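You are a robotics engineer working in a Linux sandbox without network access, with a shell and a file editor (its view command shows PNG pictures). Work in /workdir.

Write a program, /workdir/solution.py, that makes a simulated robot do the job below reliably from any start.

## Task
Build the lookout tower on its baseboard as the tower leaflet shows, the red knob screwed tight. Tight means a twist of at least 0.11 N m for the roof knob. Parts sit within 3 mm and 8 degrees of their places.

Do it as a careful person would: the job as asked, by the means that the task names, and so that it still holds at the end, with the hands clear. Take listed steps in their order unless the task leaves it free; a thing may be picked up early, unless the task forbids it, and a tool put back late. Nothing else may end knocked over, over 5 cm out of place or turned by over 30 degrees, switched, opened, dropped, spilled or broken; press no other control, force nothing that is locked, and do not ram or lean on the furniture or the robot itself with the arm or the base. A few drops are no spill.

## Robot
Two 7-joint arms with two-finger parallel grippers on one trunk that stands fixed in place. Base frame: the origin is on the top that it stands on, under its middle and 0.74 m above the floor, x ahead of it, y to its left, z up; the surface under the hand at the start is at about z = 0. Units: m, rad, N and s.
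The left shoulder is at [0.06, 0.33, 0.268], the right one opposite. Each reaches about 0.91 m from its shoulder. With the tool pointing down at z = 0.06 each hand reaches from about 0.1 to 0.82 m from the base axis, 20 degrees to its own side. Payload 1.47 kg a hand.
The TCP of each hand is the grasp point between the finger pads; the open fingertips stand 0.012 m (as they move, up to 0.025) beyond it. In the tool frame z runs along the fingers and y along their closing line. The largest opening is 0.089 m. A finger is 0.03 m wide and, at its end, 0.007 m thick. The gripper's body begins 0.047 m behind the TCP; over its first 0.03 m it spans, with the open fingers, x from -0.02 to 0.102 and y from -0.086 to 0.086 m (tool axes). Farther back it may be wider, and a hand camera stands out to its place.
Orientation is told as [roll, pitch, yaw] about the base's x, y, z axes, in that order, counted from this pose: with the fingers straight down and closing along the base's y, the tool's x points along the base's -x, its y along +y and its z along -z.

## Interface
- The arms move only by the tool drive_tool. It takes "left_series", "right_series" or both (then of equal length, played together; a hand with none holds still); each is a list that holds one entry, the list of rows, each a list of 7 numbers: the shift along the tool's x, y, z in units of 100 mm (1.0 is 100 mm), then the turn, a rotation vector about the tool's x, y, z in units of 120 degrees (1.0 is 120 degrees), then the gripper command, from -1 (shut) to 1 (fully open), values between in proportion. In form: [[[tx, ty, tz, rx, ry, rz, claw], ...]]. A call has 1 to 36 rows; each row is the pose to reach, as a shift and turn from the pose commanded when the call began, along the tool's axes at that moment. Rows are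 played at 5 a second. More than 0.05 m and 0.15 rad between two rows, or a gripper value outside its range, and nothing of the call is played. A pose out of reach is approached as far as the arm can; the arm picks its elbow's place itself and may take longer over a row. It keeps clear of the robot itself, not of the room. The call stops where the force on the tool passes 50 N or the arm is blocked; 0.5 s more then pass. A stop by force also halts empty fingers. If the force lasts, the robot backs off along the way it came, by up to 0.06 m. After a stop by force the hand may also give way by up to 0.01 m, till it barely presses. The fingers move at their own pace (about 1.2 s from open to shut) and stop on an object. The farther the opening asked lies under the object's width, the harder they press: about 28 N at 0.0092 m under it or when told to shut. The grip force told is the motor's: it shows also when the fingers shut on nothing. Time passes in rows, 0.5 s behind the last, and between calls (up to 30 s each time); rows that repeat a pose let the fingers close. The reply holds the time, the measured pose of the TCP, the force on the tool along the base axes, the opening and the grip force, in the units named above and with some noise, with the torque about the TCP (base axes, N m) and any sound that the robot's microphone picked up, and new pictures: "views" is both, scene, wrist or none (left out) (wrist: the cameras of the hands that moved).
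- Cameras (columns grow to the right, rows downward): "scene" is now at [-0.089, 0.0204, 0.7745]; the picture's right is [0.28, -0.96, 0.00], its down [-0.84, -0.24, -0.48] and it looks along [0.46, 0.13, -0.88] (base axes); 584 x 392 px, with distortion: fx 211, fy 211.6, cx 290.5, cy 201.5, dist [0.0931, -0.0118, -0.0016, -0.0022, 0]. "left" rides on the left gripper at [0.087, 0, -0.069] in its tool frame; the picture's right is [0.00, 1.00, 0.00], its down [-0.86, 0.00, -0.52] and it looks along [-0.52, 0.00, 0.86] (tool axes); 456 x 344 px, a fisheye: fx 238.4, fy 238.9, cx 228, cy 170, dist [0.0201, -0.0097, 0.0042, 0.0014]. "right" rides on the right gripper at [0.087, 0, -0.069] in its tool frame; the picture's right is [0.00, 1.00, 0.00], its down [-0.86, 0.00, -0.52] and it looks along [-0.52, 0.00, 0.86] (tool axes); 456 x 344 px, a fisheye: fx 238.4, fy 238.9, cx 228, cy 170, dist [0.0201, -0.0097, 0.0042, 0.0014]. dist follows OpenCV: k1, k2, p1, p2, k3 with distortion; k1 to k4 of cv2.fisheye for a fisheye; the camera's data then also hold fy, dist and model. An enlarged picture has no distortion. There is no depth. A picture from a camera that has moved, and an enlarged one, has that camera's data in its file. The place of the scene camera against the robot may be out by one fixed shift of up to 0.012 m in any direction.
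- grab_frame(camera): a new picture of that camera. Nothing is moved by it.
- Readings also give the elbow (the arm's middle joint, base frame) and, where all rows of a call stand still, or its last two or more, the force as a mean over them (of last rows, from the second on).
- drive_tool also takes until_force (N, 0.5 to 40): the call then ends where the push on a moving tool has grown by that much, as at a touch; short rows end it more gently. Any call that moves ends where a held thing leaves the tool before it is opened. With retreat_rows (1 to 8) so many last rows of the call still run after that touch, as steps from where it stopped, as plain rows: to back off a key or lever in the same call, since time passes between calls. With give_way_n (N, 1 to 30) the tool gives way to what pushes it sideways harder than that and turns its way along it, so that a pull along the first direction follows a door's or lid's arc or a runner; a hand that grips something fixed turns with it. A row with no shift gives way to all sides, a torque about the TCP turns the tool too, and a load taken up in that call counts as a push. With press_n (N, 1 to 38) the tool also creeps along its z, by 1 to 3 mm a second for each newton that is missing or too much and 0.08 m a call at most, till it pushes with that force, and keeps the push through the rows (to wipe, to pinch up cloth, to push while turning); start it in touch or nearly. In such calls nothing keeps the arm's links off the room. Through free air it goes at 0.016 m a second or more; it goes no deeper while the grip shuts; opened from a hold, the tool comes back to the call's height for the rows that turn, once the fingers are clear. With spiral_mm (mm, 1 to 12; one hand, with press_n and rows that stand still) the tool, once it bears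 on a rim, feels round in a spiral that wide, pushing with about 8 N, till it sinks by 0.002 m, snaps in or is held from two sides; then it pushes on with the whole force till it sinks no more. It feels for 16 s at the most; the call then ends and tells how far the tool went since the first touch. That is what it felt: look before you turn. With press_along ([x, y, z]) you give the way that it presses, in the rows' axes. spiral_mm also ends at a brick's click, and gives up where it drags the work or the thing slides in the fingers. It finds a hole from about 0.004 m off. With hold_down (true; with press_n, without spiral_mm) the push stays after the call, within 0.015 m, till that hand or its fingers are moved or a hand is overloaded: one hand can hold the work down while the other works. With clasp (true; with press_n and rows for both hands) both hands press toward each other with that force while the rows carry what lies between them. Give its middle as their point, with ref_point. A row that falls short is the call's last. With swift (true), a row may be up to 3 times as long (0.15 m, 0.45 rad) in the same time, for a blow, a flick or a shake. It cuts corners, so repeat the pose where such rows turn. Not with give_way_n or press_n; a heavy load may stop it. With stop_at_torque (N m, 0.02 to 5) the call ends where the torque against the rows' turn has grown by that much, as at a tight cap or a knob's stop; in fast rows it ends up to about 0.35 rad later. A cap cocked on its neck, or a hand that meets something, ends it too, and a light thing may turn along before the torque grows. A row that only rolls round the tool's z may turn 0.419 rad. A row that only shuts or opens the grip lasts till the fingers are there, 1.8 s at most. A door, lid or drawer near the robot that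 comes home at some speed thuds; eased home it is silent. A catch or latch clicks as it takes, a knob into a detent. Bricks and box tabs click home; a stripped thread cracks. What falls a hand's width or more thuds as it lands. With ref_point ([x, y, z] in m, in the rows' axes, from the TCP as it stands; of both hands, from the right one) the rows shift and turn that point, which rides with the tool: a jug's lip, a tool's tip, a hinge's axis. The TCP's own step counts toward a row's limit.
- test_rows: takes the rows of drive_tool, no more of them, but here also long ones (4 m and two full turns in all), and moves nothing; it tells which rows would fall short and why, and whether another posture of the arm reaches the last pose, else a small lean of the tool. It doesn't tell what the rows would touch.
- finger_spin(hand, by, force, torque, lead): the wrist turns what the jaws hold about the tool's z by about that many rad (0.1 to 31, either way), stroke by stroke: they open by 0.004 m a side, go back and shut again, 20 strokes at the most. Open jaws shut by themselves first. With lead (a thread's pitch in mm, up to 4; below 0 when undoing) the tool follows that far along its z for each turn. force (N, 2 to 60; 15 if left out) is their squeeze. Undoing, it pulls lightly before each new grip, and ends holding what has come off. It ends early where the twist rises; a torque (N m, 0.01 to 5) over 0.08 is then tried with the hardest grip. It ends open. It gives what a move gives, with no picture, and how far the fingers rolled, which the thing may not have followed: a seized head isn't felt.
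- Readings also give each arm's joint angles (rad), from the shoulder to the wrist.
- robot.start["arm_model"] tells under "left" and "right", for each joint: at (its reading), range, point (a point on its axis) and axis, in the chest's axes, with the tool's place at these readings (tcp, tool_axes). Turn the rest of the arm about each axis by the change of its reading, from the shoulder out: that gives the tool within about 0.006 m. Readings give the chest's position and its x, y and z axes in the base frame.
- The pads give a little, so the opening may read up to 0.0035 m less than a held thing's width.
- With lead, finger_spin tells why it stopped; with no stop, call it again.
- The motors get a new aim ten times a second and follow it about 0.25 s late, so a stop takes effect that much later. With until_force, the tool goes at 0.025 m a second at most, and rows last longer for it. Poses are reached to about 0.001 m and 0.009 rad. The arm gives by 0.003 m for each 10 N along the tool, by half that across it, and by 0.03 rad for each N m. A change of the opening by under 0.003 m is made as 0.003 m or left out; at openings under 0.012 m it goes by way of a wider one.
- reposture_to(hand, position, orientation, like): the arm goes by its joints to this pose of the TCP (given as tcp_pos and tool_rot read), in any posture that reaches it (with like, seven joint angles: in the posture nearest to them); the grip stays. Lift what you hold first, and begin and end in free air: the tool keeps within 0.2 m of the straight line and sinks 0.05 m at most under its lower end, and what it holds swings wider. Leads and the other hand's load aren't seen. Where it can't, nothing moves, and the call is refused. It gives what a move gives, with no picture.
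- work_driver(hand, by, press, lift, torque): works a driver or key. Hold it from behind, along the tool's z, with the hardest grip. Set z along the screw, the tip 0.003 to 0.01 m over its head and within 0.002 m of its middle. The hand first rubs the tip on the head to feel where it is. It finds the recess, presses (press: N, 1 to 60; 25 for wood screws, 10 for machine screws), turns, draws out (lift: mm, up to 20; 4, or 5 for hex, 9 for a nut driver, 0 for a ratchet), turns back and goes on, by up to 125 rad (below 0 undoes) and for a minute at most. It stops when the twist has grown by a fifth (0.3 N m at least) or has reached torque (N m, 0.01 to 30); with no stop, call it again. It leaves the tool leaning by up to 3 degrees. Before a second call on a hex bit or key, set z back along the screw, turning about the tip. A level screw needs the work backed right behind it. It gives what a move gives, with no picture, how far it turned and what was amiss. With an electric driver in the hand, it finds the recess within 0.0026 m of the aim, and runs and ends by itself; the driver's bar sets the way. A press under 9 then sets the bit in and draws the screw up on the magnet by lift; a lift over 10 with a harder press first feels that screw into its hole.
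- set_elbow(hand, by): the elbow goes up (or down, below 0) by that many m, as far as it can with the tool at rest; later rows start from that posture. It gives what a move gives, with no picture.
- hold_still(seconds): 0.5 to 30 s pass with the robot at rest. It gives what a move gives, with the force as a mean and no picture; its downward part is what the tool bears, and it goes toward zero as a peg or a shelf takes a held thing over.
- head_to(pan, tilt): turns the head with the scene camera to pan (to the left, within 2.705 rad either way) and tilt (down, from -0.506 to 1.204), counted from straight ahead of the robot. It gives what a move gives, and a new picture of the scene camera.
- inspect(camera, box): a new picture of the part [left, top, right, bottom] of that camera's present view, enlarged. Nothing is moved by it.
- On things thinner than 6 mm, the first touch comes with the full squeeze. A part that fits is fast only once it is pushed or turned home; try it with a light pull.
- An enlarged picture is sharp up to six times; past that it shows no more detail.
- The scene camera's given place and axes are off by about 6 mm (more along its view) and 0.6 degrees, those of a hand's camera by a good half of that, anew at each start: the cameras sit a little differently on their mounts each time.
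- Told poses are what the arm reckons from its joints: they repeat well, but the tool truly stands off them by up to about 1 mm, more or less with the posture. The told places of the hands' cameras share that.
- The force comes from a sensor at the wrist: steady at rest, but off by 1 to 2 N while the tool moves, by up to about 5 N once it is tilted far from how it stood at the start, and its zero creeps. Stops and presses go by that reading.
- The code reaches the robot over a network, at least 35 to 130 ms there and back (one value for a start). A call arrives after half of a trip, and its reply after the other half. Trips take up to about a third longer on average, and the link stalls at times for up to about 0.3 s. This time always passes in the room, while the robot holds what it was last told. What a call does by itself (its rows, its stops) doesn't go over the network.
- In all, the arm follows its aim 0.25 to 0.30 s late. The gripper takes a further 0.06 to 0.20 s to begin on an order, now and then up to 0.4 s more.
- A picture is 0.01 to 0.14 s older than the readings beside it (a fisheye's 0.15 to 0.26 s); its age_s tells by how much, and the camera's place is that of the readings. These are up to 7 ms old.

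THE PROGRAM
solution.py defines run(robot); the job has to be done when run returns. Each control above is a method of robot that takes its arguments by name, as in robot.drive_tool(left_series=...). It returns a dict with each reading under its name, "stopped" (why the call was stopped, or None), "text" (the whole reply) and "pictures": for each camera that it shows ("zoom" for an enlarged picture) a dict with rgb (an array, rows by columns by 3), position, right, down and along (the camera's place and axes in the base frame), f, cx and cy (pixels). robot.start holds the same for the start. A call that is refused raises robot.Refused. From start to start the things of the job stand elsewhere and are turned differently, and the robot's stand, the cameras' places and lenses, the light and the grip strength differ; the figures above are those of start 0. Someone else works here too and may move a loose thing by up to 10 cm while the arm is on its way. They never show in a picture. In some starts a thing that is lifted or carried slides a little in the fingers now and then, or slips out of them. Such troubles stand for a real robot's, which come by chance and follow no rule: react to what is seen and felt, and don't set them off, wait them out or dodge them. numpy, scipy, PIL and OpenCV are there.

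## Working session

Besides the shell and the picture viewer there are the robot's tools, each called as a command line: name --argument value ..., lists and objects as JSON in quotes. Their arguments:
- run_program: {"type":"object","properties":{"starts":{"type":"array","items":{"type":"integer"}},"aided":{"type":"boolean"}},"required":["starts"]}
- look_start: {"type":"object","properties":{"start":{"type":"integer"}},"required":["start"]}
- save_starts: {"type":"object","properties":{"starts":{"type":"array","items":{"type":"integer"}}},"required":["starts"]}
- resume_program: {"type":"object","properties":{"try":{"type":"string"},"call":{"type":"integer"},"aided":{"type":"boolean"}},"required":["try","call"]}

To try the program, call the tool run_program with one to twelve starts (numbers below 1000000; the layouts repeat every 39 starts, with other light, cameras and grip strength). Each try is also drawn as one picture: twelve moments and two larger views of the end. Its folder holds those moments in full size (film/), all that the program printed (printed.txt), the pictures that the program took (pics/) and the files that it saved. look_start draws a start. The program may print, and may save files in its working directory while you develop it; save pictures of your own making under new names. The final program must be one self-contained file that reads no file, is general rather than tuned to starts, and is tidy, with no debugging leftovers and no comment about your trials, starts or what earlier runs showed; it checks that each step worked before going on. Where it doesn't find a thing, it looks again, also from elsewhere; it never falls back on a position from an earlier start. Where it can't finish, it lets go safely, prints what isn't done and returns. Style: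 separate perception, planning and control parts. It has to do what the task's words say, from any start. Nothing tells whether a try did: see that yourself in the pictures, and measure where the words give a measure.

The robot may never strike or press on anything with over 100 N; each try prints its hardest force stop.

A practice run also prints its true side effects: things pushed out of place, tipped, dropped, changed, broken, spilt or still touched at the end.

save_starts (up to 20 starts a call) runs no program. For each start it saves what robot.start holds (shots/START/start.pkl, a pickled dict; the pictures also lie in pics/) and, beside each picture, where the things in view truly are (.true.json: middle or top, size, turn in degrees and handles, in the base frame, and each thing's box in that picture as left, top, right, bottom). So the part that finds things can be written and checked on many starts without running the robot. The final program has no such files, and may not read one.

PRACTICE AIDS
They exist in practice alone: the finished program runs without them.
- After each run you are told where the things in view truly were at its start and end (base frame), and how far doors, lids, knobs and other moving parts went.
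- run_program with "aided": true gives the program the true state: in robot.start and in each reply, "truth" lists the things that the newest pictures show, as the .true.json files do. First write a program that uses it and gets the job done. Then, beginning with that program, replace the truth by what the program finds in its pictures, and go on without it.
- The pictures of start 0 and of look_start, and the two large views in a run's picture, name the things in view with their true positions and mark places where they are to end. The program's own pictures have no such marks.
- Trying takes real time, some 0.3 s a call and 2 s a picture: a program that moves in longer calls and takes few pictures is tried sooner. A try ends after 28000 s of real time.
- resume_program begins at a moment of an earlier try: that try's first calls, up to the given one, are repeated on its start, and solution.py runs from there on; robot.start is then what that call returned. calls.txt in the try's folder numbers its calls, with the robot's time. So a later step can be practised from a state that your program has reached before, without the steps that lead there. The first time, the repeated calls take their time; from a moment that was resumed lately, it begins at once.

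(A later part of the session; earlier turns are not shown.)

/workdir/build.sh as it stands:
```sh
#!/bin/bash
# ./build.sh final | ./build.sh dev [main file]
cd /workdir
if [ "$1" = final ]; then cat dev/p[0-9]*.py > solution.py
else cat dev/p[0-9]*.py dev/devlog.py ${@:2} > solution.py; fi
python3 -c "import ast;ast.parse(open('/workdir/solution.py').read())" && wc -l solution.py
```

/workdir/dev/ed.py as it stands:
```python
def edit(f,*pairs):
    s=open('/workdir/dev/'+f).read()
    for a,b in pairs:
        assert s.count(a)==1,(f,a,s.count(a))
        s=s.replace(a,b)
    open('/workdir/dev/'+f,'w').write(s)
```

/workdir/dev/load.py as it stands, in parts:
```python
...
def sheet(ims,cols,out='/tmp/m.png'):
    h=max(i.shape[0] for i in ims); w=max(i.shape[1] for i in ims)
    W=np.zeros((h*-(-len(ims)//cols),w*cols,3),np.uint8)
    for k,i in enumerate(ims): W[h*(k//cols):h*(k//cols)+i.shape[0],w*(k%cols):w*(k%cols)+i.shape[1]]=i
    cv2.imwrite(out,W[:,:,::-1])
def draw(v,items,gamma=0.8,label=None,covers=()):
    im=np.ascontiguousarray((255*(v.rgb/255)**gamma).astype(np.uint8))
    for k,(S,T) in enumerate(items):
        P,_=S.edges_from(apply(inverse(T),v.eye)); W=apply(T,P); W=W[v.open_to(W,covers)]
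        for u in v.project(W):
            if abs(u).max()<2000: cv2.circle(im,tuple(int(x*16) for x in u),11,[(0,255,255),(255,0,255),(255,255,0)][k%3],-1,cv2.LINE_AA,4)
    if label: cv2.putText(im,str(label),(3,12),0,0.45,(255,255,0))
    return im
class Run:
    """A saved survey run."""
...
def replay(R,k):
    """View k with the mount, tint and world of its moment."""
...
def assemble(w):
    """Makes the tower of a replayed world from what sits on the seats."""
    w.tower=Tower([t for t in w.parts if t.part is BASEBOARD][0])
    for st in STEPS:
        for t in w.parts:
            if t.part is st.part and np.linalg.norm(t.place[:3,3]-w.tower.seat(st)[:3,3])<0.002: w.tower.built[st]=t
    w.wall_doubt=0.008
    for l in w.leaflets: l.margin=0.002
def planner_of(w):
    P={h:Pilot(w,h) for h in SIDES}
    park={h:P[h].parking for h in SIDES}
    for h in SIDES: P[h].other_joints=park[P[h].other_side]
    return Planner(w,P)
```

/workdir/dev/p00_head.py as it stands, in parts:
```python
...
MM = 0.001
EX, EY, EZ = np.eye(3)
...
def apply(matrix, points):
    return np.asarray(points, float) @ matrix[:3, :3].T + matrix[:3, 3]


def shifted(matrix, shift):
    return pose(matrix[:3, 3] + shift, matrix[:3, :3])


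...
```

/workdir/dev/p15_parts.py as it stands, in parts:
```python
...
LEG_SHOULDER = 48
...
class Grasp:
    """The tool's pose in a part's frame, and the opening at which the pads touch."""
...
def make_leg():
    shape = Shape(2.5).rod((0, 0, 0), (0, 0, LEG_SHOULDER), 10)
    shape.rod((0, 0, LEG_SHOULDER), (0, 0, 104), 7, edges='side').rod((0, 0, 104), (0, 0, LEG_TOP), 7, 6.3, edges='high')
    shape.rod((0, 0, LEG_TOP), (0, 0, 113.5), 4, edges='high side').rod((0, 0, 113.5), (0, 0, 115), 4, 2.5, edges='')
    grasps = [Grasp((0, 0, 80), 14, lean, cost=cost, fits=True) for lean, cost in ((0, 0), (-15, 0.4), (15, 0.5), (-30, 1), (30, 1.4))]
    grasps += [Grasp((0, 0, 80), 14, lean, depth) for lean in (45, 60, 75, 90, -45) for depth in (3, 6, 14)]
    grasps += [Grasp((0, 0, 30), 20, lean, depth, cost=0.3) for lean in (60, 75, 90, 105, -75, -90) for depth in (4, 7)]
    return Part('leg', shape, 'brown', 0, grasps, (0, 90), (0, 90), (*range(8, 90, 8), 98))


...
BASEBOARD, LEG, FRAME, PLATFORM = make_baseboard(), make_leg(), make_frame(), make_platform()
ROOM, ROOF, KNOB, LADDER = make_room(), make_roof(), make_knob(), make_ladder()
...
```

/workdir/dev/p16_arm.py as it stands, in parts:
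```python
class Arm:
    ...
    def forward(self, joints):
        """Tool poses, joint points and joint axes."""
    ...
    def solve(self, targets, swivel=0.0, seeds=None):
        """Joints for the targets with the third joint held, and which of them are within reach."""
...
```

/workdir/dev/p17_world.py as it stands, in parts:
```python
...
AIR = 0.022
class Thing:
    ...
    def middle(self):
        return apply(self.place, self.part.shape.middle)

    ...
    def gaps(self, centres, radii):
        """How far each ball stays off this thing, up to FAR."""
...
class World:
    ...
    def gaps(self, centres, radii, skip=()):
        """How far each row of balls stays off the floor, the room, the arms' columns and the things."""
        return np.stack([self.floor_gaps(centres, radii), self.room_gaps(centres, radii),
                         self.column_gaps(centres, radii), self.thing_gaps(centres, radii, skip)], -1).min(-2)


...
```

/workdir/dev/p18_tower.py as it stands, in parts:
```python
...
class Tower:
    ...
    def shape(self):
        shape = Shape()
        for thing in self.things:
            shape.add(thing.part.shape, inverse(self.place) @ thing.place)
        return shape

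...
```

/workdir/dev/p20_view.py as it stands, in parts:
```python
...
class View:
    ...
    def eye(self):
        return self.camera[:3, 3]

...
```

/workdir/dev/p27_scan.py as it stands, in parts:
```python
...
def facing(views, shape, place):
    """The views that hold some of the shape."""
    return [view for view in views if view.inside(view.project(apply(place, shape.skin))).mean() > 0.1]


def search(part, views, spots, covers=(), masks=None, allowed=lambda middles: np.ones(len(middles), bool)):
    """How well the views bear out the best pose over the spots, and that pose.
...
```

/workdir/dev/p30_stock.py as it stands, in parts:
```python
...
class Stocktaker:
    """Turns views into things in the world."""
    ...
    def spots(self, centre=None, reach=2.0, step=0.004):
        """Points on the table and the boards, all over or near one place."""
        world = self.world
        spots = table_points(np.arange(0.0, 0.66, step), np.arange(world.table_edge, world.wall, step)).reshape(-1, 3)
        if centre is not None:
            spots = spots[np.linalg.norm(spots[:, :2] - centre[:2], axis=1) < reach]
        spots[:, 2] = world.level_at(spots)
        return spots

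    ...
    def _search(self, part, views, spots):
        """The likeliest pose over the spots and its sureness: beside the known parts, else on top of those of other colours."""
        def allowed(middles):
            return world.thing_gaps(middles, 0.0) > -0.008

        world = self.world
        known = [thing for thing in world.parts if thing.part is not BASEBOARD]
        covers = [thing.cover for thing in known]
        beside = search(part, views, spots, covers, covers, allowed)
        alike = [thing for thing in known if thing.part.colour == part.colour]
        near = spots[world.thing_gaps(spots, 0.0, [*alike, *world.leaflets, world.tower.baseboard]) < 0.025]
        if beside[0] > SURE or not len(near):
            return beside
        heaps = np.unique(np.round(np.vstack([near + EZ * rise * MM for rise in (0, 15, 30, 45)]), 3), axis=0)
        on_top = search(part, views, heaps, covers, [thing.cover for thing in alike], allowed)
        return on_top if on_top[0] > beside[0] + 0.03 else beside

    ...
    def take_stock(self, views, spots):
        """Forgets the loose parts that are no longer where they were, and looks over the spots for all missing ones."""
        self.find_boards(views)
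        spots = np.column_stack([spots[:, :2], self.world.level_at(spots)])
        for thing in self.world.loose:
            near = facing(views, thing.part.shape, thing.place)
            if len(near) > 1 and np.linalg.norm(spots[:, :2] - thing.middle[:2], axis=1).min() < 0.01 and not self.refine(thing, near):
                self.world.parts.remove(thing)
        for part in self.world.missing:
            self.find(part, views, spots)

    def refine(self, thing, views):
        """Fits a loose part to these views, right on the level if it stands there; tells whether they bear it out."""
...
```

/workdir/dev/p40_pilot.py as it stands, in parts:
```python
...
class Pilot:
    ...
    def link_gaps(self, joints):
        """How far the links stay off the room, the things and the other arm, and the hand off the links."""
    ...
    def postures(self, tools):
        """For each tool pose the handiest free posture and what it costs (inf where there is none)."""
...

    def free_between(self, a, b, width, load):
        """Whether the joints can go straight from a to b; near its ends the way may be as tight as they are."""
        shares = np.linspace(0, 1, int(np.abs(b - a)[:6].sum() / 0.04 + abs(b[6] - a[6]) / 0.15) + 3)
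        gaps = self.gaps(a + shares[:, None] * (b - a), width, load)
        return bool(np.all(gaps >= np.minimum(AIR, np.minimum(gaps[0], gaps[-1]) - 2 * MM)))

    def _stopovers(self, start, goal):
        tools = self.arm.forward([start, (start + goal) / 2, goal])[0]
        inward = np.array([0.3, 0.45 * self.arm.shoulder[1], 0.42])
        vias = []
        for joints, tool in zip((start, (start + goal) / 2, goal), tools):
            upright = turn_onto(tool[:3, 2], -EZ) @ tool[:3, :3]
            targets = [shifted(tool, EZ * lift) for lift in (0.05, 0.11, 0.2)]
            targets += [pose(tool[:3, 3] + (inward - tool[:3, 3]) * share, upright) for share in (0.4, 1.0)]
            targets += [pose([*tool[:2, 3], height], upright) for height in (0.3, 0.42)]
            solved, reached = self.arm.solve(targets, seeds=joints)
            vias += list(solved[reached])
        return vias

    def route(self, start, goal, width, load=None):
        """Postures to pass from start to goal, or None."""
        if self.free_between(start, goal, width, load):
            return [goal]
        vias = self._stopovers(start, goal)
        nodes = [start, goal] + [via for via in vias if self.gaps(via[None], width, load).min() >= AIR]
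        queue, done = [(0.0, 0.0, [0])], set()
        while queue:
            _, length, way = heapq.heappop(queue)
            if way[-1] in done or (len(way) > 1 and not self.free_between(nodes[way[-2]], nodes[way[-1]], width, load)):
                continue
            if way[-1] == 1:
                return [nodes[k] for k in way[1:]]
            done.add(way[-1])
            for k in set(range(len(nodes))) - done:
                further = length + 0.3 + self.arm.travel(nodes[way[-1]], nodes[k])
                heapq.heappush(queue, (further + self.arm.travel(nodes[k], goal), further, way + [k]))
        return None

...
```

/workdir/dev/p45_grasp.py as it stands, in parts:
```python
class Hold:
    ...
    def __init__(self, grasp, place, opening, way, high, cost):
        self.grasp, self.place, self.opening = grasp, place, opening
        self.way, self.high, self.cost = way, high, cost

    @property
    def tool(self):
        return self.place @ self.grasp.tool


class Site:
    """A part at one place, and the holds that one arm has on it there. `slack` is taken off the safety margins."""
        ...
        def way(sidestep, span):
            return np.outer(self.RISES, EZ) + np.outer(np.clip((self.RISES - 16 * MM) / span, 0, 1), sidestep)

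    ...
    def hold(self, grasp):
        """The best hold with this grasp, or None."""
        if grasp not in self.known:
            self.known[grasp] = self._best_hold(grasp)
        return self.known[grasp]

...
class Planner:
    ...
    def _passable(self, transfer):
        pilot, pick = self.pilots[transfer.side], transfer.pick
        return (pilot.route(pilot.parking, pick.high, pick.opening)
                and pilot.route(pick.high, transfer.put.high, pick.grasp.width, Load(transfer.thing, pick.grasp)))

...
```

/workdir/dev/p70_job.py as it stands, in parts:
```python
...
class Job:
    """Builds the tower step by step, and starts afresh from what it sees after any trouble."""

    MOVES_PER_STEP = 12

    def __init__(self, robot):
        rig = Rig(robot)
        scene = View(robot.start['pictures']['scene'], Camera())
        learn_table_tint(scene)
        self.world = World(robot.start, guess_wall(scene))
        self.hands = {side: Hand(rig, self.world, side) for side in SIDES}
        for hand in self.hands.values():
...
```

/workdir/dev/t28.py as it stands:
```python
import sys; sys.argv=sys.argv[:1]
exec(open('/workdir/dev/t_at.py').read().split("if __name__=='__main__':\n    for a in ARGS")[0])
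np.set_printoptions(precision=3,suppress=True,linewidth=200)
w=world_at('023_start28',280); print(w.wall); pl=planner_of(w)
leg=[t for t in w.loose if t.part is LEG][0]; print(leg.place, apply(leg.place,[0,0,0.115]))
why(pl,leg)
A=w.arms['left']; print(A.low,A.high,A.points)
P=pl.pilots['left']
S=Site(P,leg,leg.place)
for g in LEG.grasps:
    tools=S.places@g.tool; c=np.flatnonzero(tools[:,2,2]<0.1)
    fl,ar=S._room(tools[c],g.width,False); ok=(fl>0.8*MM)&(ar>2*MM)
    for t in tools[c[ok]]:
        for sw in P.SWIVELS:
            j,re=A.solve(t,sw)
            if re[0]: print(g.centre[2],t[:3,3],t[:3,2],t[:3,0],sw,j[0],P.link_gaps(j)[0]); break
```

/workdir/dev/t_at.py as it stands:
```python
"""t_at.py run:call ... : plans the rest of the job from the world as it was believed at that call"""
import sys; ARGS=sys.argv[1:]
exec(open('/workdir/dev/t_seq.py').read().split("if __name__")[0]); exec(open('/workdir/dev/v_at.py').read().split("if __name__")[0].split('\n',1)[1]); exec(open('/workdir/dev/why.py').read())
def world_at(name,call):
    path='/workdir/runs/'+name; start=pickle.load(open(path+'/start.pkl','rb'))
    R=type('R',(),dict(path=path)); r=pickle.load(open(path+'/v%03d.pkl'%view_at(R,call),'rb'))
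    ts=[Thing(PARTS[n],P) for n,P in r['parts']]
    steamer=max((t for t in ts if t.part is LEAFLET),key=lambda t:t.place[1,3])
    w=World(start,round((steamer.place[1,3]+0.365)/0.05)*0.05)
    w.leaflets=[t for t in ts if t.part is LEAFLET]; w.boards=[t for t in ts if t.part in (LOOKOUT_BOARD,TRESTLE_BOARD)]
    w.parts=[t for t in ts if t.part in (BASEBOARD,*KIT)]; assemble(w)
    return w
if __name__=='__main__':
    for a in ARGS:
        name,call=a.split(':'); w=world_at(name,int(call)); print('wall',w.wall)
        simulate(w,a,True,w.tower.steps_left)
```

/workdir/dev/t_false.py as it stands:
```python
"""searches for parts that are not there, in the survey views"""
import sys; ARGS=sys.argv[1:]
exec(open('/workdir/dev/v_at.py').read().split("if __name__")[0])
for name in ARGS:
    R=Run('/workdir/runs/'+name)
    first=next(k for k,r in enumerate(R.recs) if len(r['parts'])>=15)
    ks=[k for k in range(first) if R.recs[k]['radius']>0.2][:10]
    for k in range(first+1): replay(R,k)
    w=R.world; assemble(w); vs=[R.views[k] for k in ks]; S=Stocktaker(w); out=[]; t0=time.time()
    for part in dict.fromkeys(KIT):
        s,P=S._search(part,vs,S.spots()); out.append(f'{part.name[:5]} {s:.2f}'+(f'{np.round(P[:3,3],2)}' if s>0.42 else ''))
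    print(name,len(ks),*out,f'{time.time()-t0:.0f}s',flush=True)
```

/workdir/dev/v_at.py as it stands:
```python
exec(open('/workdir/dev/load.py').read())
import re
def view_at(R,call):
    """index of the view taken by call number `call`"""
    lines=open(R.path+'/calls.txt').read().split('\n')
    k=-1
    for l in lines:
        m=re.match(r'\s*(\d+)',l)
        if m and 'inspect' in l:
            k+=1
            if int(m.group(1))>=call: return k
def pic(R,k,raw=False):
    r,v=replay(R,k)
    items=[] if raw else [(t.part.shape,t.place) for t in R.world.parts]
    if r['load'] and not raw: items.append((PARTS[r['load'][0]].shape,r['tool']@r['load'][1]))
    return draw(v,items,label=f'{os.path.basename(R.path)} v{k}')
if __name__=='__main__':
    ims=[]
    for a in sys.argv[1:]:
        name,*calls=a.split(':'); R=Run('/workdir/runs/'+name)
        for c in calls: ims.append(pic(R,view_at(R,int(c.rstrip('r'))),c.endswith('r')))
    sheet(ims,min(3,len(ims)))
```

```bash
cd /workdir/dev; cat /tmp/false.txt; python3 - <<'E'
from ed import edit
edit('p15_parts.py',('''    grasps += [Grasp((0, 0, 30), 20, lean, depth, cost=0.3) for lean in (60, 75, 90, 105, -75, -90) for depth in (4, 7)]
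''','''    for height, slant, sign in itertools.product((0, 15, 30, 45, 68, 80, 92, 104), range(-45, 46, 15), (1, -1)):
        sin, cos = abs(np.sin(np.radians(slant))), np.cos(np.radians(slant))
        thick = height < LEG_SHOULDER
        if thick or height > LEG_SHOULDER + 2 + (15 + 7 * sin) / cos:
            cost = 0.3 + abs(slant) / 40 + min(abs(height - 30), abs(height - 80)) / 25
            grasps.append(Grasp((0, 0, height), 20 if thick else 14, sign * (90 + slant), (7.5 - 15 * sin) / cos, cost=cost))
'''))
edit('p45_grasp.py',('''        self.way, self.high, self.cost = way, high, cost

''','''        self.way, self.high, self.cost = way, high, cost
        self.approach = None

'''),('''        return (pilot.route(pilot.parking, pick.high, pick.opening)
                and pilot.route(pick.high''','''        if pick.approach is None:
            pick.approach = bool(pilot.route(pilot.parking, pick.high, pick.opening))
        return (pick.approach
                and pilot.route(pick.high'''))
E
export OMP_NUM_THREADS=1 OPENBLAS_NUM_THREADS=1; timeout 550 python3 t_roll.py 1 60 11 13 28 34 40 43 49 54 57 0 1 2 3 15 45 47
```

```text
023_start15 10 brace 0.00 platf 0.38 roof 0.09 looko 0.63[0.66 0.43 0.01] leg 0.36 knob 0.00 ladde 0.61[0.71 0.39 0.01] 145s
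023_start23 10 brace 0.00 platf 0.28 roof 0.17 looko 0.63[0.64 0.59 0.  ] leg 0.51[0.69 0.6  0.01] knob 0.00 ladde 0.47[ 0.41 -0.43  0.02] 160s
023_start24 10 brace 0.00 platf 0.08 roof 0.11 looko 0.66[ 0.68 -0.27  0.02] leg 0.26 knob 0.00 ladde 0.58[ 0.11 -0.53  0.02] 155s
0 13 [0.269 0.503 0.019] [ 0.3 -0.9] r [0.3  0.26] wall 0.19 leg l 30°/42/0.3>60°/42/0.2 REST[0.14 0.53]t0 3s
1 14 [0.239 0.494 0.019] [-0.7 -0.7] r [0.3  0.19] wall 0.15 leg l 15°/25/1.7>90°/42/1.4 REST[0.42 0.24]t0 6s
2 14 [0.28  0.385 0.019] [ 0.5 -0.9] r [0.22 0.25] wall 0.26 leg l 30°/42/0.3>60°/42/0.3 REST[0.3  0.34]t0 4s
3 21 [0.241 0.24  0.01 ] [-0.4  0.9] r [0.25 0.16] wall 0.51 leg r 15°/42/1.2>90°/42/1.9 REST[0.38 0.28]t0 10s
11 30 [0.147 0.291 0.019] [-0.4  0.9] r [0.14 0.07] wall 0.26 NOPLAN 7s
left {'floor': 35, 'around': 88, 'reach': 1}
right {'floor': 35, 'around': 88, 'posture': 1}
13 21 [0.219 0.384 0.019] [0. 1.] r [0.16 0.2 ] wall 0.36 leg l 45°/48/0.2>45°/48/0.4 REST[0.3  0.28]t0 3s
15 13 [0.254 0.413 0.019] [-0.9  0.5] r [0.25 0.18] wall 0.28 leg l 15°/48/0.3>15°/48/0.3 REST[0.31 0.3 ]t90 28s
28 17 [0.199 0.295 0.019] [0.6 0.8] r [0.13 0.17] wall 0.25 leg l 30°/42/0.8>60°/42/0.3 REST[0.42 0.12]t0 3s
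34 34 [0.217 0.261 0.032] [-1.  -0.3] r [0.22 0.13] wall 0.49 leg l 30°/38/0.5>30°/48/0.2 REST[0.34 0.02]t90 24s
40 17 [0.143 0.452 0.019] [-0.5  0.9] r [0.13 0.18] wall 0.09 leg l 41°/32/0.7>30°/42/0.3 REST[0.39 0.07]t90 13s
43 30 [0.165 0.257 0.019] [0.1 1. ] r [0.16 0.11] wall 0.29 leg l 30°/31/1.7>30°/38/0.1 REST[0.33 0.17]t90 7s
45 29 [0.244 0.452 0.019] [-0.9 -0.3] r [0.28 0.17] wall 0.29 leg l 15°/48/0.0>15°/48/0.1 REST[0.11 0.6 ]t90 14s
47 17 [0.207 0.189 0.019] [-0.8  0.6] r [0.26 0.15] wall 0.36 leg l 15°/31/0.7>15°/48/0.1 REST[0.39 0.07]t90 12s
49 10 [0.229 0.28  0.01 ] [-1.   0.2] r [0.23 0.12] wall 0.46 leg l 15°/48/1.9>15°/48/0.2 REST[0.33 0.35]t90 73s
54 30 [0.196 0.379 0.019] [ 1.  -0.3] r [0.1  0.19] wall 0.17 leg l 30°/42/0.2>60°/42/0.4 REST[0.38 0.12]t0 2s
57 21 [0.338 0.108 0.032] [ 0.3 -1. ] r [0.31 0.4 ] wall 0.64 leg l 30°/48/1.2>30°/48/0.3 REST[0.21 0.17]t90 77s
```

```bash
cd /workdir/dev; cat /tmp/false.txt; pkill -f t_false; python3 - <<'E'
from ed import edit
edit('p30_stock.py',('''        covers = [thing.cover for thing in known]
        beside = search(part, views, spots, covers, covers, allowed)
''','''        covers = [thing.cover for thing in known + world.leaflets]
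        beside = search(part, views, spots, covers, [thing.cover for thing in known], allowed)
'''))
E
export OMP_NUM_THREADS=1 OPENBLAS_NUM_THREADS=1; nohup python3 t_false.py 023_start{15,23,24,27,28,31,36,39} 022_start{16,6} > /tmp/false.txt 2>&1 &
cd /workdir/dev; export OMP_NUM_THREADS=1 OPENBLAS_NUM_THREADS=1; python3 t28.py | head -12; timeout 500 python3 t_at.py 023_start28:280
```

```text
023_start15 10 brace 0.00 platf 0.38 roof 0.09 looko 0.63[0.66 0.43 0.01] leg 0.36 knob 0.00 ladde 0.61[0.71 0.39 0.01] 145s
023_start23 10 brace 0.00 platf 0.28 roof 0.17 looko 0.63[0.64 0.59 0.  ] leg 0.51[0.69 0.6  0.01] knob 0.00 ladde 0.47[ 0.41 -0.43  0.02] 160s
023_start24 10 brace 0.00 platf 0.08 roof 0.11 looko 0.66[ 0.68 -0.27  0.02] leg 0.26 knob 0.00 ladde 0.58[ 0.11 -0.53  0.02] 155s
023_start27 10 brace 0.00 platf 0.33 roof 0.05 looko 0.45[ 0.47 -0.02  0.02] leg 0.29 knob 0.00 ladde 0.48[-0.02 -0.52  0.03] 167s
023_start28 10 brace 0.00 platf 0.18 roof 0.12 looko 0.63[0.68 0.54 0.02] leg 0.28 knob 0.00 ladde 0.62[-0.02 -0.48  0.02] 168s
0.7000000000000001
[[ 0.986  0.023  0.165  0.055]
 [ 0.165  0.011 -0.986  0.506]
 [-0.025  1.     0.007  0.01 ]
 [ 0.     0.     0.     1.   ]] [0.074 0.393 0.011]
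left {'floor': 15, 'around': 80, 'reach': 15, 'way': 5, 'route': 3, 'posture': 6}
right {'floor': 15, 'around': 80, 'reach': 29}
   (np.float64(2.6), np.float64(3.4), np.float64(8.9), 14, [0.12, -0.7, -0.7], [0.99, 0.16, -0.0])
   (np.float64(2.6), np.float64(3.4), np.float64(8.9), 14, [0.12, -0.7, -0.7], [-0.99, -0.16, 0.0])
   (np.float64(2.4), np.float64(3.2), np.float64(43.5), 20, [0.12, -0.7, -0.7], [0.99, 0.16, -0.0])
   (np.float64(2.4), np.float64(3.2), np.float64(43.5), 20, [0.12, -0.7, -0.7], [-0.99, -0.16, 0.0])
   (np.float64(2.3), np.float64(3.1), np.float64(58.5), 20, [0.12, -0.7, -0.7], [-0.99, -0.16, 0.0])
wall 0.7000000000000001
023_start28:280 39s leg 4 NOPLAN 21s | brace l 0°/52/0.1>0°/52/0.0 | platf r 0°/40/0.4>0°/40/0.0 | looko r 30°/84/0.7>30°/84/0.1 | roof r 0°/56/0.0>0°/56/0.0 | knob r 42°/54/0.2>40°/54/0.2 REST[ 0.34 -0.25]t0 15s | knob r 0°/54/0.3>0°/54/0.0 | ladde l 15°/68/0.0>15°/68/0.0
```

```bash
cd /workdir/dev; cat > t28.py <<'E'
import sys; sys.argv=sys.argv[:1]
exec(open('/workdir/dev/t_at.py').read().split("if __name__=='__main__':\n    for a in ARGS")[0])
np.set_printoptions(precision=3,suppress=True,linewidth=220)
w=world_at('023_start28',280); print(w.wall); pl=planner_of(w)
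leg=[t for t in w.loose if t.part is LEG][0]
A=w.arms['left']; P=pl.pilots['left']; print('park',P.parking)
S=Site(P,leg,leg.place)
for g in LEG.grasps:
    h=S.hold(g)
    if h:
        print(g.centre[2],h.tool[:3,3],h.tool[:3,2],h.tool[:3,0],'cost',round(h.cost,2),'top',h.way[-1],h.high)
        print('   gaps',P.gaps(h.high[None],h.opening)[0])
        sh=np.linspace(0,1,30); G=P.gaps(P.parking+sh[:,None]*(h.high-P.parking),h.opening); print('   min ',G.min(0))
        print('   low',P.postures(h.tool)[0], P.link_gaps(P.postures(h.tool)[0]))
E
python3 t28.py
```

```text
0.7000000000000001
park [-0.705 -0.601  0.     1.897  0.     1.846 -0.705]
0.08 [0.066 0.44  0.032] [ 0.083 -0.499 -0.863] [-0.142  0.851 -0.506] cost 3.54 top [0.    0.051 0.07 ] [-2.047 -0.443  0.45   2.812  0.222  1.28  -0.074]
   gaps [ 0.016  0.06   0.06   0.06   0.654  0.072  0.215  0.283  0.06   0.065  0.054  0.056 -0.086]
   min  [-0.011  0.06   0.06   0.06   0.651  0.072  0.215  0.232  0.06   0.013  0.054  0.056 -0.086]
   low [[-1.995 -0.362  0.45   3.037  0.262  0.985 -0.082]] [[0.068 0.06  0.06  0.06  0.617 0.012 0.224 0.295]]
0.015 [0.057 0.497 0.031] [ 0.044 -0.262 -0.964] [ 0.159 -0.951  0.265] cost 4.22 top [0.    0.051 0.07 ] [-2.474 -0.687  0.9    2.807  0.556  1.175  2.789]
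   gaps [ 0.018  0.06   0.06   0.06   0.65   0.072  0.193  0.315  0.06   0.055  0.053  0.06  -0.085]
   min  [ 0.001  0.06   0.06   0.06   0.65   0.072  0.193  0.206  0.06   0.027  0.053  0.06  -0.085]
   low [[-2.316 -0.552  0.9    3.038  0.636  0.871  2.811]] [[0.07  0.06  0.06  0.06  0.608 0.012 0.216 0.298]]
0.0 [0.054 0.512 0.031] [ 0.044 -0.262 -0.964] [ 0.159 -0.951  0.265] cost 3.26 top [0.    0.037 0.055] [-0.796 -0.607 -0.9    2.834 -0.475  1.057 -2.633]
   gaps [ 0.018  0.06   0.06   0.06   0.652  0.067  0.209  0.253  0.06   0.054  0.056  0.053 -0.1  ]
   min  [-0.02   0.06   0.06   0.06   0.651  0.067  0.209  0.253  0.06   0.007  0.056  0.053 -0.1  ]
   low [[-0.905 -0.473 -0.9    3.    -0.504  0.802 -2.686]] [[0.055 0.06  0.06  0.06  0.623 0.023 0.227 0.266]]
```

```bash
cd /workdir/dev; python3 - <<'E'
from ed import edit
edit('p40_pilot.py',('''            vias += list(solved[reached])
        return vias
''','''            vias += list(solved[reached])
        for joints, swing in itertools.product((start, goal), (-0.9, -0.4, 0.4, 0.9)):
            swung = joints + swing * np.eye(7)[0]
            solved, reached = self.arm.solve([shifted(self.arm.forward(swung)[0][0], EZ * lift) for lift in (0.06, 0.15)], seeds=swung)
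            vias += list(solved[reached])
        return vias
'''))
E
export OMP_NUM_THREADS=1 OPENBLAS_NUM_THREADS=1;  timeout 500 python3 t_at.py 023_start28:280; cat /tmp/false.txt
```

```text
wall 0.7000000000000001
023_start28:280 43s leg 4 NOPLAN 24s | brace l 0°/52/0.1>0°/52/0.0 | platf r 0°/40/0.4>0°/40/0.0 | looko r 30°/84/0.7>30°/84/0.1 | roof r 0°/56/0.0>0°/56/0.0 | knob r 42°/54/0.2>40°/54/0.2 REST[ 0.34 -0.25]t0 15s | knob r 0°/54/0.3>0°/54/0.0 | ladde l 15°/68/0.0>15°/68/0.0
023_start15 10 brace 0.00 platf 0.38 roof 0.00 looko 0.22 leg 0.36 knob 0.00 ladde 0.58[-0.   -0.63  0.02] 148s
```

```bash
cd /workdir/dev; cat >> t28.py <<'E'
        r=P.route(P.parking,h.high,h.opening); print('   route',r and np.array(r))
        for v in P._stopovers(P.parking,h.high)[-10:]:
            G=P.gaps(v+sh[:,None]*(h.high-v),h.opening); print('     via',v,G[0].min().round(3),G.min(0))
E
python3 t28.py | grep -v 'gaps\|min \|low'
```

```text
0.7000000000000001
park [-0.705 -0.601  0.     1.897  0.     1.846 -0.705]
0.08 [0.066 0.44  0.032] [ 0.083 -0.499 -0.863] [-0.142  0.851 -0.506] cost 3.54 top [0.    0.051 0.07 ] [-2.047 -0.443  0.45   2.812  0.222  1.28  -0.074]
   route None
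     via [-0.305 -0.488  0.     1.62   0.     2.009 -0.705] 0.06 [-0.014  0.06   0.06   0.06   0.6    0.072  0.215  0.249  0.06   0.016  0.054  0.056 -0.086]
     via [-0.305 -0.21   0.     1.024  0.     2.327 -0.705] 0.06 [-0.038  0.06   0.06   0.06   0.638  0.072  0.205  0.271  0.06  -0.007  0.054  0.056 -0.086]
     via [ 0.195 -0.488  0.     1.62   0.     2.009 -0.705] 0.06 [-0.006  0.06   0.06   0.06   0.497  0.072  0.215  0.25   0.06   0.029  0.054  0.056 -0.086]
     via [ 0.195 -0.21   0.     1.024  0.     2.327 -0.705] 0.06 [-0.025  0.06   0.06   0.06   0.54   0.072  0.205  0.268  0.06   0.011  0.054  0.056 -0.086]
     via [-2.494 -0.601  0.45   2.715  0.225  1.525 -0.119] -0.026 [ 0.016  0.06   0.06   0.06   0.623  0.072  0.193  0.283  0.06   0.065  0.054  0.056 -0.086]
     via [-2.594 -0.714  0.45   2.507  0.202  1.83  -0.187] 0.041 [ 0.012  0.06   0.06   0.06   0.62   0.072  0.165  0.283  0.06   0.06   0.041  0.056 -0.086]
     via [-1.694 -0.601  0.45   2.715  0.225  1.525 -0.119] -0.026 [ 0.015  0.06   0.06   0.06   0.636  0.072  0.193  0.223  0.06   0.064  0.054  0.056 -0.086]
     via [-1.794 -0.714  0.45   2.507  0.202  1.83  -0.187] 0.016 [ 0.007  0.06   0.06   0.06   0.63   0.072  0.165  0.21   0.06   0.056  0.041  0.056 -0.086]
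     via [-1.194 -0.601  0.45   2.715  0.225  1.525 -0.119] -0.026 [ 0.015  0.06   0.06   0.06   0.573  0.072  0.193  0.219  0.06   0.064  0.054  0.056 -0.086]
     via [-1.294 -0.714  0.45   2.507  0.202  1.83  -0.187] -0.014 [-0.014  0.06   0.06   0.06   0.571  0.072  0.165  0.191  0.06   0.06   0.041  0.056 -0.086]
0.015 [0.057 0.497 0.031] [ 0.044 -0.262 -0.964] [ 0.159 -0.951  0.265] cost 4.22 top [0.    0.051 0.07 ] [-2.474 -0.687  0.9    2.807  0.556  1.175  2.789]
   route None
     via [-1.605 -0.488  0.     1.62   0.     2.009 -0.705] 0.01 [-0.026  0.06   0.06   0.06   0.65   0.072  0.193  0.243  0.06  -0.036  0.053  0.06  -0.085]
     via [-1.605 -0.21   0.     1.024  0.     2.327 -0.705] 0.01 [-0.051  0.06   0.06   0.06   0.65   0.072  0.193  0.281  0.06  -0.056  0.053  0.06  -0.085]
     via [-1.105 -0.488  0.     1.62   0.     2.009 -0.705] 0.047 [-0.015  0.06   0.06   0.06   0.65   0.072  0.193  0.227  0.06  -0.012  0.053  0.06  -0.085]
     via [-1.105 -0.21   0.     1.024  0.     2.327 -0.705] 0.059 [-0.037  0.06   0.06   0.06   0.65   0.072  0.193  0.262  0.06  -0.031  0.053  0.06  -0.085]
     via [-0.305 -0.488  0.     1.62   0.     2.009 -0.705] 0.06 [-0.002  0.06   0.06   0.06   0.6    0.072  0.193  0.215  0.06   0.028  0.053  0.06  -0.085]
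     via [-0.305 -0.21   0.     1.024  0.     2.327 -0.705] 0.06 [-0.017  0.06   0.06   0.06   0.638  0.072  0.193  0.242  0.06   0.011  0.053  0.06  -0.085]
     via [ 0.195 -0.488  0.     1.62   0.     2.009 -0.705] 0.06 [ 0.003  0.06   0.06   0.06   0.497  0.072  0.193  0.212  0.06   0.037  0.053  0.06  -0.085]
     via [ 0.195 -0.21   0.     1.024  0.     2.327 -0.705] 0.06 [-0.009  0.06   0.06   0.06   0.54   0.072  0.193  0.234  0.06   0.025  0.053  0.06  -0.085]
     via [-2.23  -0.958  0.9    2.691  0.601  1.503  2.638] -0.025 [ 0.017  0.06   0.06   0.06   0.635  0.072  0.159  0.26   0.06   0.054  0.04   0.06  -0.085]
     via [-1.73  -0.958  0.9    2.691  0.601  1.503  2.638] -0.025 [-0.025  0.06   0.06   0.06   0.593  0.072  0.159  0.173  0.06   0.054  0.04   0.06  -0.085]
0.0 [0.054 0.512 0.031] [ 0.044 -0.262 -0.964] [ 0.159 -0.951  0.265] cost 3.26 top [0.    0.037 0.055] [-0.796 -0.607 -0.9    2.834 -0.475  1.057 -2.633]
   route None
     via [-1.105 -0.488  0.     1.62   0.     2.009 -0.705] 0.047 [-0.038  0.06   0.06   0.06   0.652  0.067  0.209  0.247  0.06  -0.025  0.056  0.053 -0.1  ]
     via [-1.105 -0.21   0.     1.024  0.     2.327 -0.705] 0.059 [-0.067  0.06   0.06   0.06   0.652  0.067  0.205  0.253  0.06  -0.056  0.056  0.053 -0.1  ]
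     via [-0.305 -0.488  0.     1.62   0.     2.009 -0.705] 0.06 [-0.027  0.06   0.06   0.06   0.6    0.067  0.209  0.253  0.06  -0.003  0.056  0.053 -0.1  ]
     via [-0.305 -0.21   0.     1.024  0.     2.327 -0.705] 0.06 [-0.056  0.06   0.06   0.06   0.638  0.067  0.205  0.253  0.06  -0.035  0.056  0.053 -0.1  ]
     via [ 0.195 -0.488  0.     1.62   0.     2.009 -0.705] 0.06 [-0.017  0.06   0.06   0.06   0.497  0.067  0.209  0.253  0.06   0.006  0.056  0.053 -0.1  ]
     via [ 0.195 -0.21   0.     1.024  0.     2.327 -0.705] 0.06 [-0.044  0.06   0.06   0.06   0.54   0.067  0.205  0.253  0.06  -0.025  0.056  0.053 -0.1  ]
     via [-1.574 -0.885 -0.9    2.73  -0.54   1.38  -2.478] -0.065 [-0.065  0.06   0.06   0.06   0.597  0.067  0.177  0.143  0.06   0.054  0.042  0.053 -0.1  ]
     via [-1.074 -0.885 -0.9    2.73  -0.54   1.38  -2.478] -0.04 [-0.021  0.06   0.06   0.06   0.639  0.067  0.177  0.179  0.06   0.054  0.042  0.053 -0.1  ]
     via [-0.274 -0.885 -0.9    2.73  -0.54   1.38  -2.478] -0.04 [ 0.016  0.06   0.06   0.06   0.637  0.067  0.177  0.253  0.06   0.053  0.042  0.053 -0.1  ]
     via [ 0.226 -0.885 -0.9    2.73  -0.54   1.38  -2.478] -0.04 [ 0.017  0.06   0.06   0.06   0.595  0.067  0.177  0.253  0.059  0.054  0.042  0.053 -0.1  ]
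```

```bash
cd /workdir/dev; python3 - <<'E'
from ed import edit
edit('p40_pilot.py',('''    def free_between(self, a, b, width, load):
        """Whether the joints can go straight from a to b; near its ends the way may be as tight as they are."""
        shares = np.linspace(0, 1, int(np.abs(b - a)[:6].sum() / 0.04 + abs(b[6] - a[6]) / 0.15) + 3)
        gaps = self.gaps(a + shares[:, None] * (b - a), width, load)
        return bool(np.all(gaps >= np.minimum(AIR, np.minimum(gaps[0], gaps[-1]) - 2 * MM)))
''','''    def free_between(self, a, b, width, load, least=AIR):
        """Whether the joints can go straight from a to b with the least gaps; the way may be as tight as its ends are."""
        shares = np.linspace(0, 1, int(np.abs(b - a)[:6].sum() / 0.04 + abs(b[6] - a[6]) / 0.15) + 3)
        gaps = self.gaps(a + shares[:, None] * (b - a), width, load)
        return bool(np.all(gaps >= np.minimum(least, np.minimum(gaps[0], gaps[-1]) - 2 * MM)))
'''),('''        """Postures to pass from start to goal, or None."""
        if self.free_between(start, goal, width, load):
            return [goal]
        vias = self._stopovers(start, goal)
        nodes = [start, goal] + [via for via in vias if self.gaps(via[None], width, load).min() >= AIR]
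        queue, done = [(0.0, 0.0, [0])], set()
        while queue:
            _, length, way = heapq.heappop(queue)
            if way[-1] in done or (len(way) > 1 and not self.free_between(nodes[way[-2]], nodes[way[-1]], width, load)):
''','''        """Postures to pass from start to goal, or None. Failing a roomy way, one about as tight as its ends will do."""
        if self.free_between(start, goal, width, load):
            return [goal]
        nodes = np.array([start, goal, *self._stopovers(start, goal)])
        gaps = self.gaps(nodes, width, load)
        ends = np.minimum(gaps[:2].min(0), AIR)
        for least in (AIR, np.minimum(ends, np.maximum(ends - 8 * MM, 6 * MM))):
            way = self._shortest([start, goal, *nodes[2:][np.all(gaps[2:] >= least, 1)]], width, load, least)
            if way:
                return way
        return None

    def _shortest(self, nodes, width, load, least):
        """The shortest free way from the first of the postures to the second by any of the others, or None."""
        goal, queue, done = nodes[1], [(0.0, 0.0, [0])], set()
        while queue:
            _, length, way = heapq.heappop(queue)
            if way[-1] in done or (len(way) > 1 and not self.free_between(nodes[way[-2]], nodes[way[-1]], width, load, least)):
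'''))
E
export OMP_NUM_THREADS=1 OPENBLAS_NUM_THREADS=1; python3 t28.py | grep -A4 'route' | grep -v via;  timeout 500 python3 t_at.py 023_start28:280; cat /tmp/false.txt
```

```text
   route [[-1.694 -0.601  0.45   2.715  0.225  1.525 -0.119]
 [-2.047 -0.443  0.45   2.812  0.222  1.28  -0.074]]
--
   route [[-1.697 -0.596  0.45   1.995  0.256  1.812  1.029]
 [-2.23  -0.958  0.9    2.691  0.601  1.503  2.638]
 [-2.474 -0.687  0.9    2.807  0.556  1.175  2.789]]
--
   route [[-0.705 -0.759  0.     2.466  0.     1.434 -0.705]
 [-0.796 -0.607 -0.9    2.834 -0.475  1.057 -2.633]]
wall 0.7000000000000001
023_start28:280 69s leg l 30°/42/3.5>30°/42/0.1 REST[ 0.39 -0.02]t90 49s | leg l 15°/42/0.0>75°/42/0.4 REST[0.42 0.03]t0 | leg l 0°/42/0.0>0°/42/0.0 | brace l 0°/52/0.1>0°/52/0.0 | platf r 0°/40/0.4>0°/40/0.0 | looko r 30°/84/0.7>30°/84/0.1 | roof r 0°/56/0.0>0°/56/0.0 | knob r 42°/54/0.2>40°/54/0.2 REST[ 0.34 -0.25]t0 15s | knob r 0°/54/0.3>0°/54/0.0 | ladde l 15°/68/0.0>15°/68/0.0
023_start15 10 brace 0.00 platf 0.38 roof 0.00 looko 0.22 leg 0.36 knob 0.00 ladde 0.58[-0.   -0.63  0.02] 148s
```

```bash
cd /workdir; ps aux | grep t_false | head -3; cat /tmp/false.txt
```

```text
agent     8785  0.0  0.0   4320  2680 ?        S    06:24   0:00 grep t_false
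023_start15 10 brace 0.00 platf 0.38 roof 0.00 looko 0.22 leg 0.36 knob 0.00 ladde 0.58[-0.   -0.63  0.02] 148s
```

```bash
cd /workdir/dev; sleep 200; cat /tmp/false.txt; cat > t_false1.py <<'E'
import sys; ARGS=sys.argv[1:]
exec(open('/workdir/dev/v_at.py').read().split("if __name__")[0])
ims=[]
for name in ARGS:
    R=Run('/workdir/runs/'+name)
    first=next(k for k,r in enumerate(R.recs) if len(r['parts'])>=15)
    ks=[k for k in range(first) if R.recs[k]['radius']>0.2][:10]
    for k in range(first+1): replay(R,k)
    w=R.world; assemble(w); vs=[R.views[k] for k in ks]; S=Stocktaker(w)
    s,P=S._search(LADDER,vs,S.spots(np.array([0.1,w.table_edge,0]),0.2)); print(s,w.table_edge,apply(P,LADDER.shape.middle))
    ims+=[draw(v,[(LADDER.shape,P)]) for v in facing(vs,LADDER.shape,P)[:3]]
sheet(ims,3)
E
python3 t_false1.py 023_start15 023_start28
```

```text
023_start15 10 brace 0.00 platf 0.38 roof 0.00 looko 0.22 leg 0.36 knob 0.00 ladde 0.58[-0.   -0.63  0.02] 148s
023_start23 10 brace 0.00 platf 0.28 roof 0.17 looko 0.29 leg 0.09 knob 0.00 ladde 0.47[ 0.41 -0.43  0.02] 169s
023_start24 10 brace 0.00 platf 0.08 roof 0.00 looko 0.28 leg 0.25 knob 0.00 ladde 0.58[ 0.11 -0.53  0.02] 159s
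0.5803414011191115 -0.6619999999999998 [ 0.06754957 -0.62888624  0.01708193]
0.6231764881338926 -0.48599999999999965 [ 0.04932018 -0.48174732  0.01679326]
```

View /tmp/m.png

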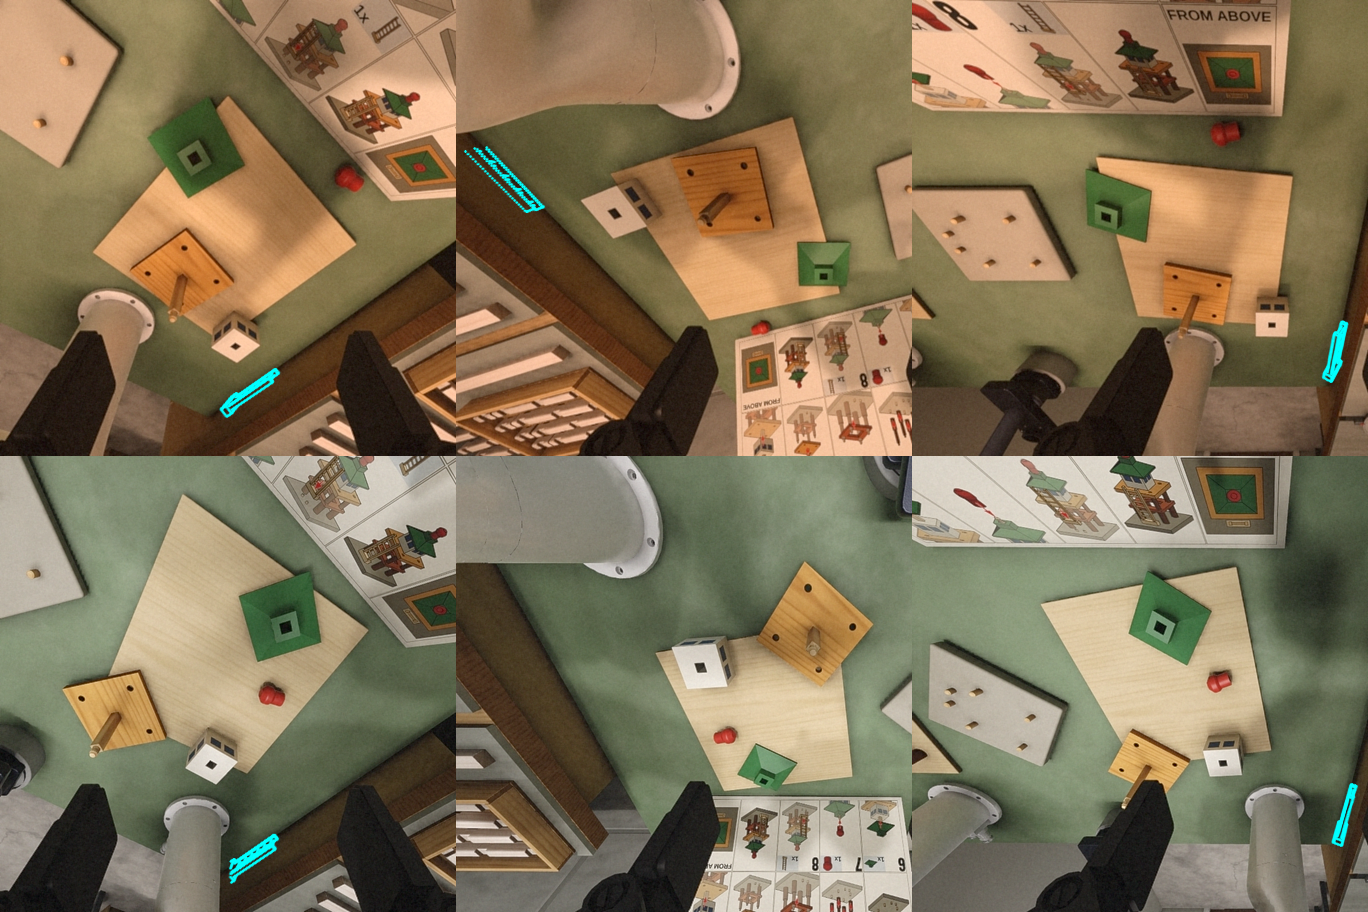

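```bash
cd /workdir/dev; pkill -f t_false; cat /tmp/false.txt; python3 - <<'E'
from ed import edit
edit('p30_stock.py',('''np.arange(world.table_edge, world.wall, step)).reshape(-1, 3)''','''np.arange(world.table_edge + 0.045, world.wall, step)).reshape(-1, 3)'''),
('''            if len(near) > 1 and np.linalg.norm(spots[:, :2] - thing.middle[:2], axis=1).min() < 0.01 and not self.refine(thing, near):
                self.world.parts.remove(thing)
''','''            if len(near) > 1 and np.linalg.norm(spots[:, :2] - thing.middle[:2], axis=1).min() < 0.01:
                thing.examined = False
                if not self.refine(thing, near):
                    self.world.parts.remove(thing)
'''))
edit('p70_job.py',('MOVES_PER_STEP = 12','MOVES_PER_STEP = 16'))
E
cd ..; ./build.sh dev
```

```text
023_start15 10 brace 0.00 platf 0.38 roof 0.00 looko 0.22 leg 0.36 knob 0.00 ladde 0.58[-0.   -0.63  0.02] 148s
023_start23 10 brace 0.00 platf 0.28 roof 0.17 looko 0.29 leg 0.09 knob 0.00 ladde 0.47[ 0.41 -0.43  0.02] 169s
023_start24 10 brace 0.00 platf 0.08 roof 0.00 looko 0.28 leg 0.25 knob 0.00 ladde 0.58[ 0.11 -0.53  0.02] 159s
023_start27 10 brace 0.00 platf 0.33 roof 0.00 looko 0.26 leg 0.22 knob 0.00 ladde 0.48[-0.02 -0.52  0.03] 172s
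2721 solution.py
```

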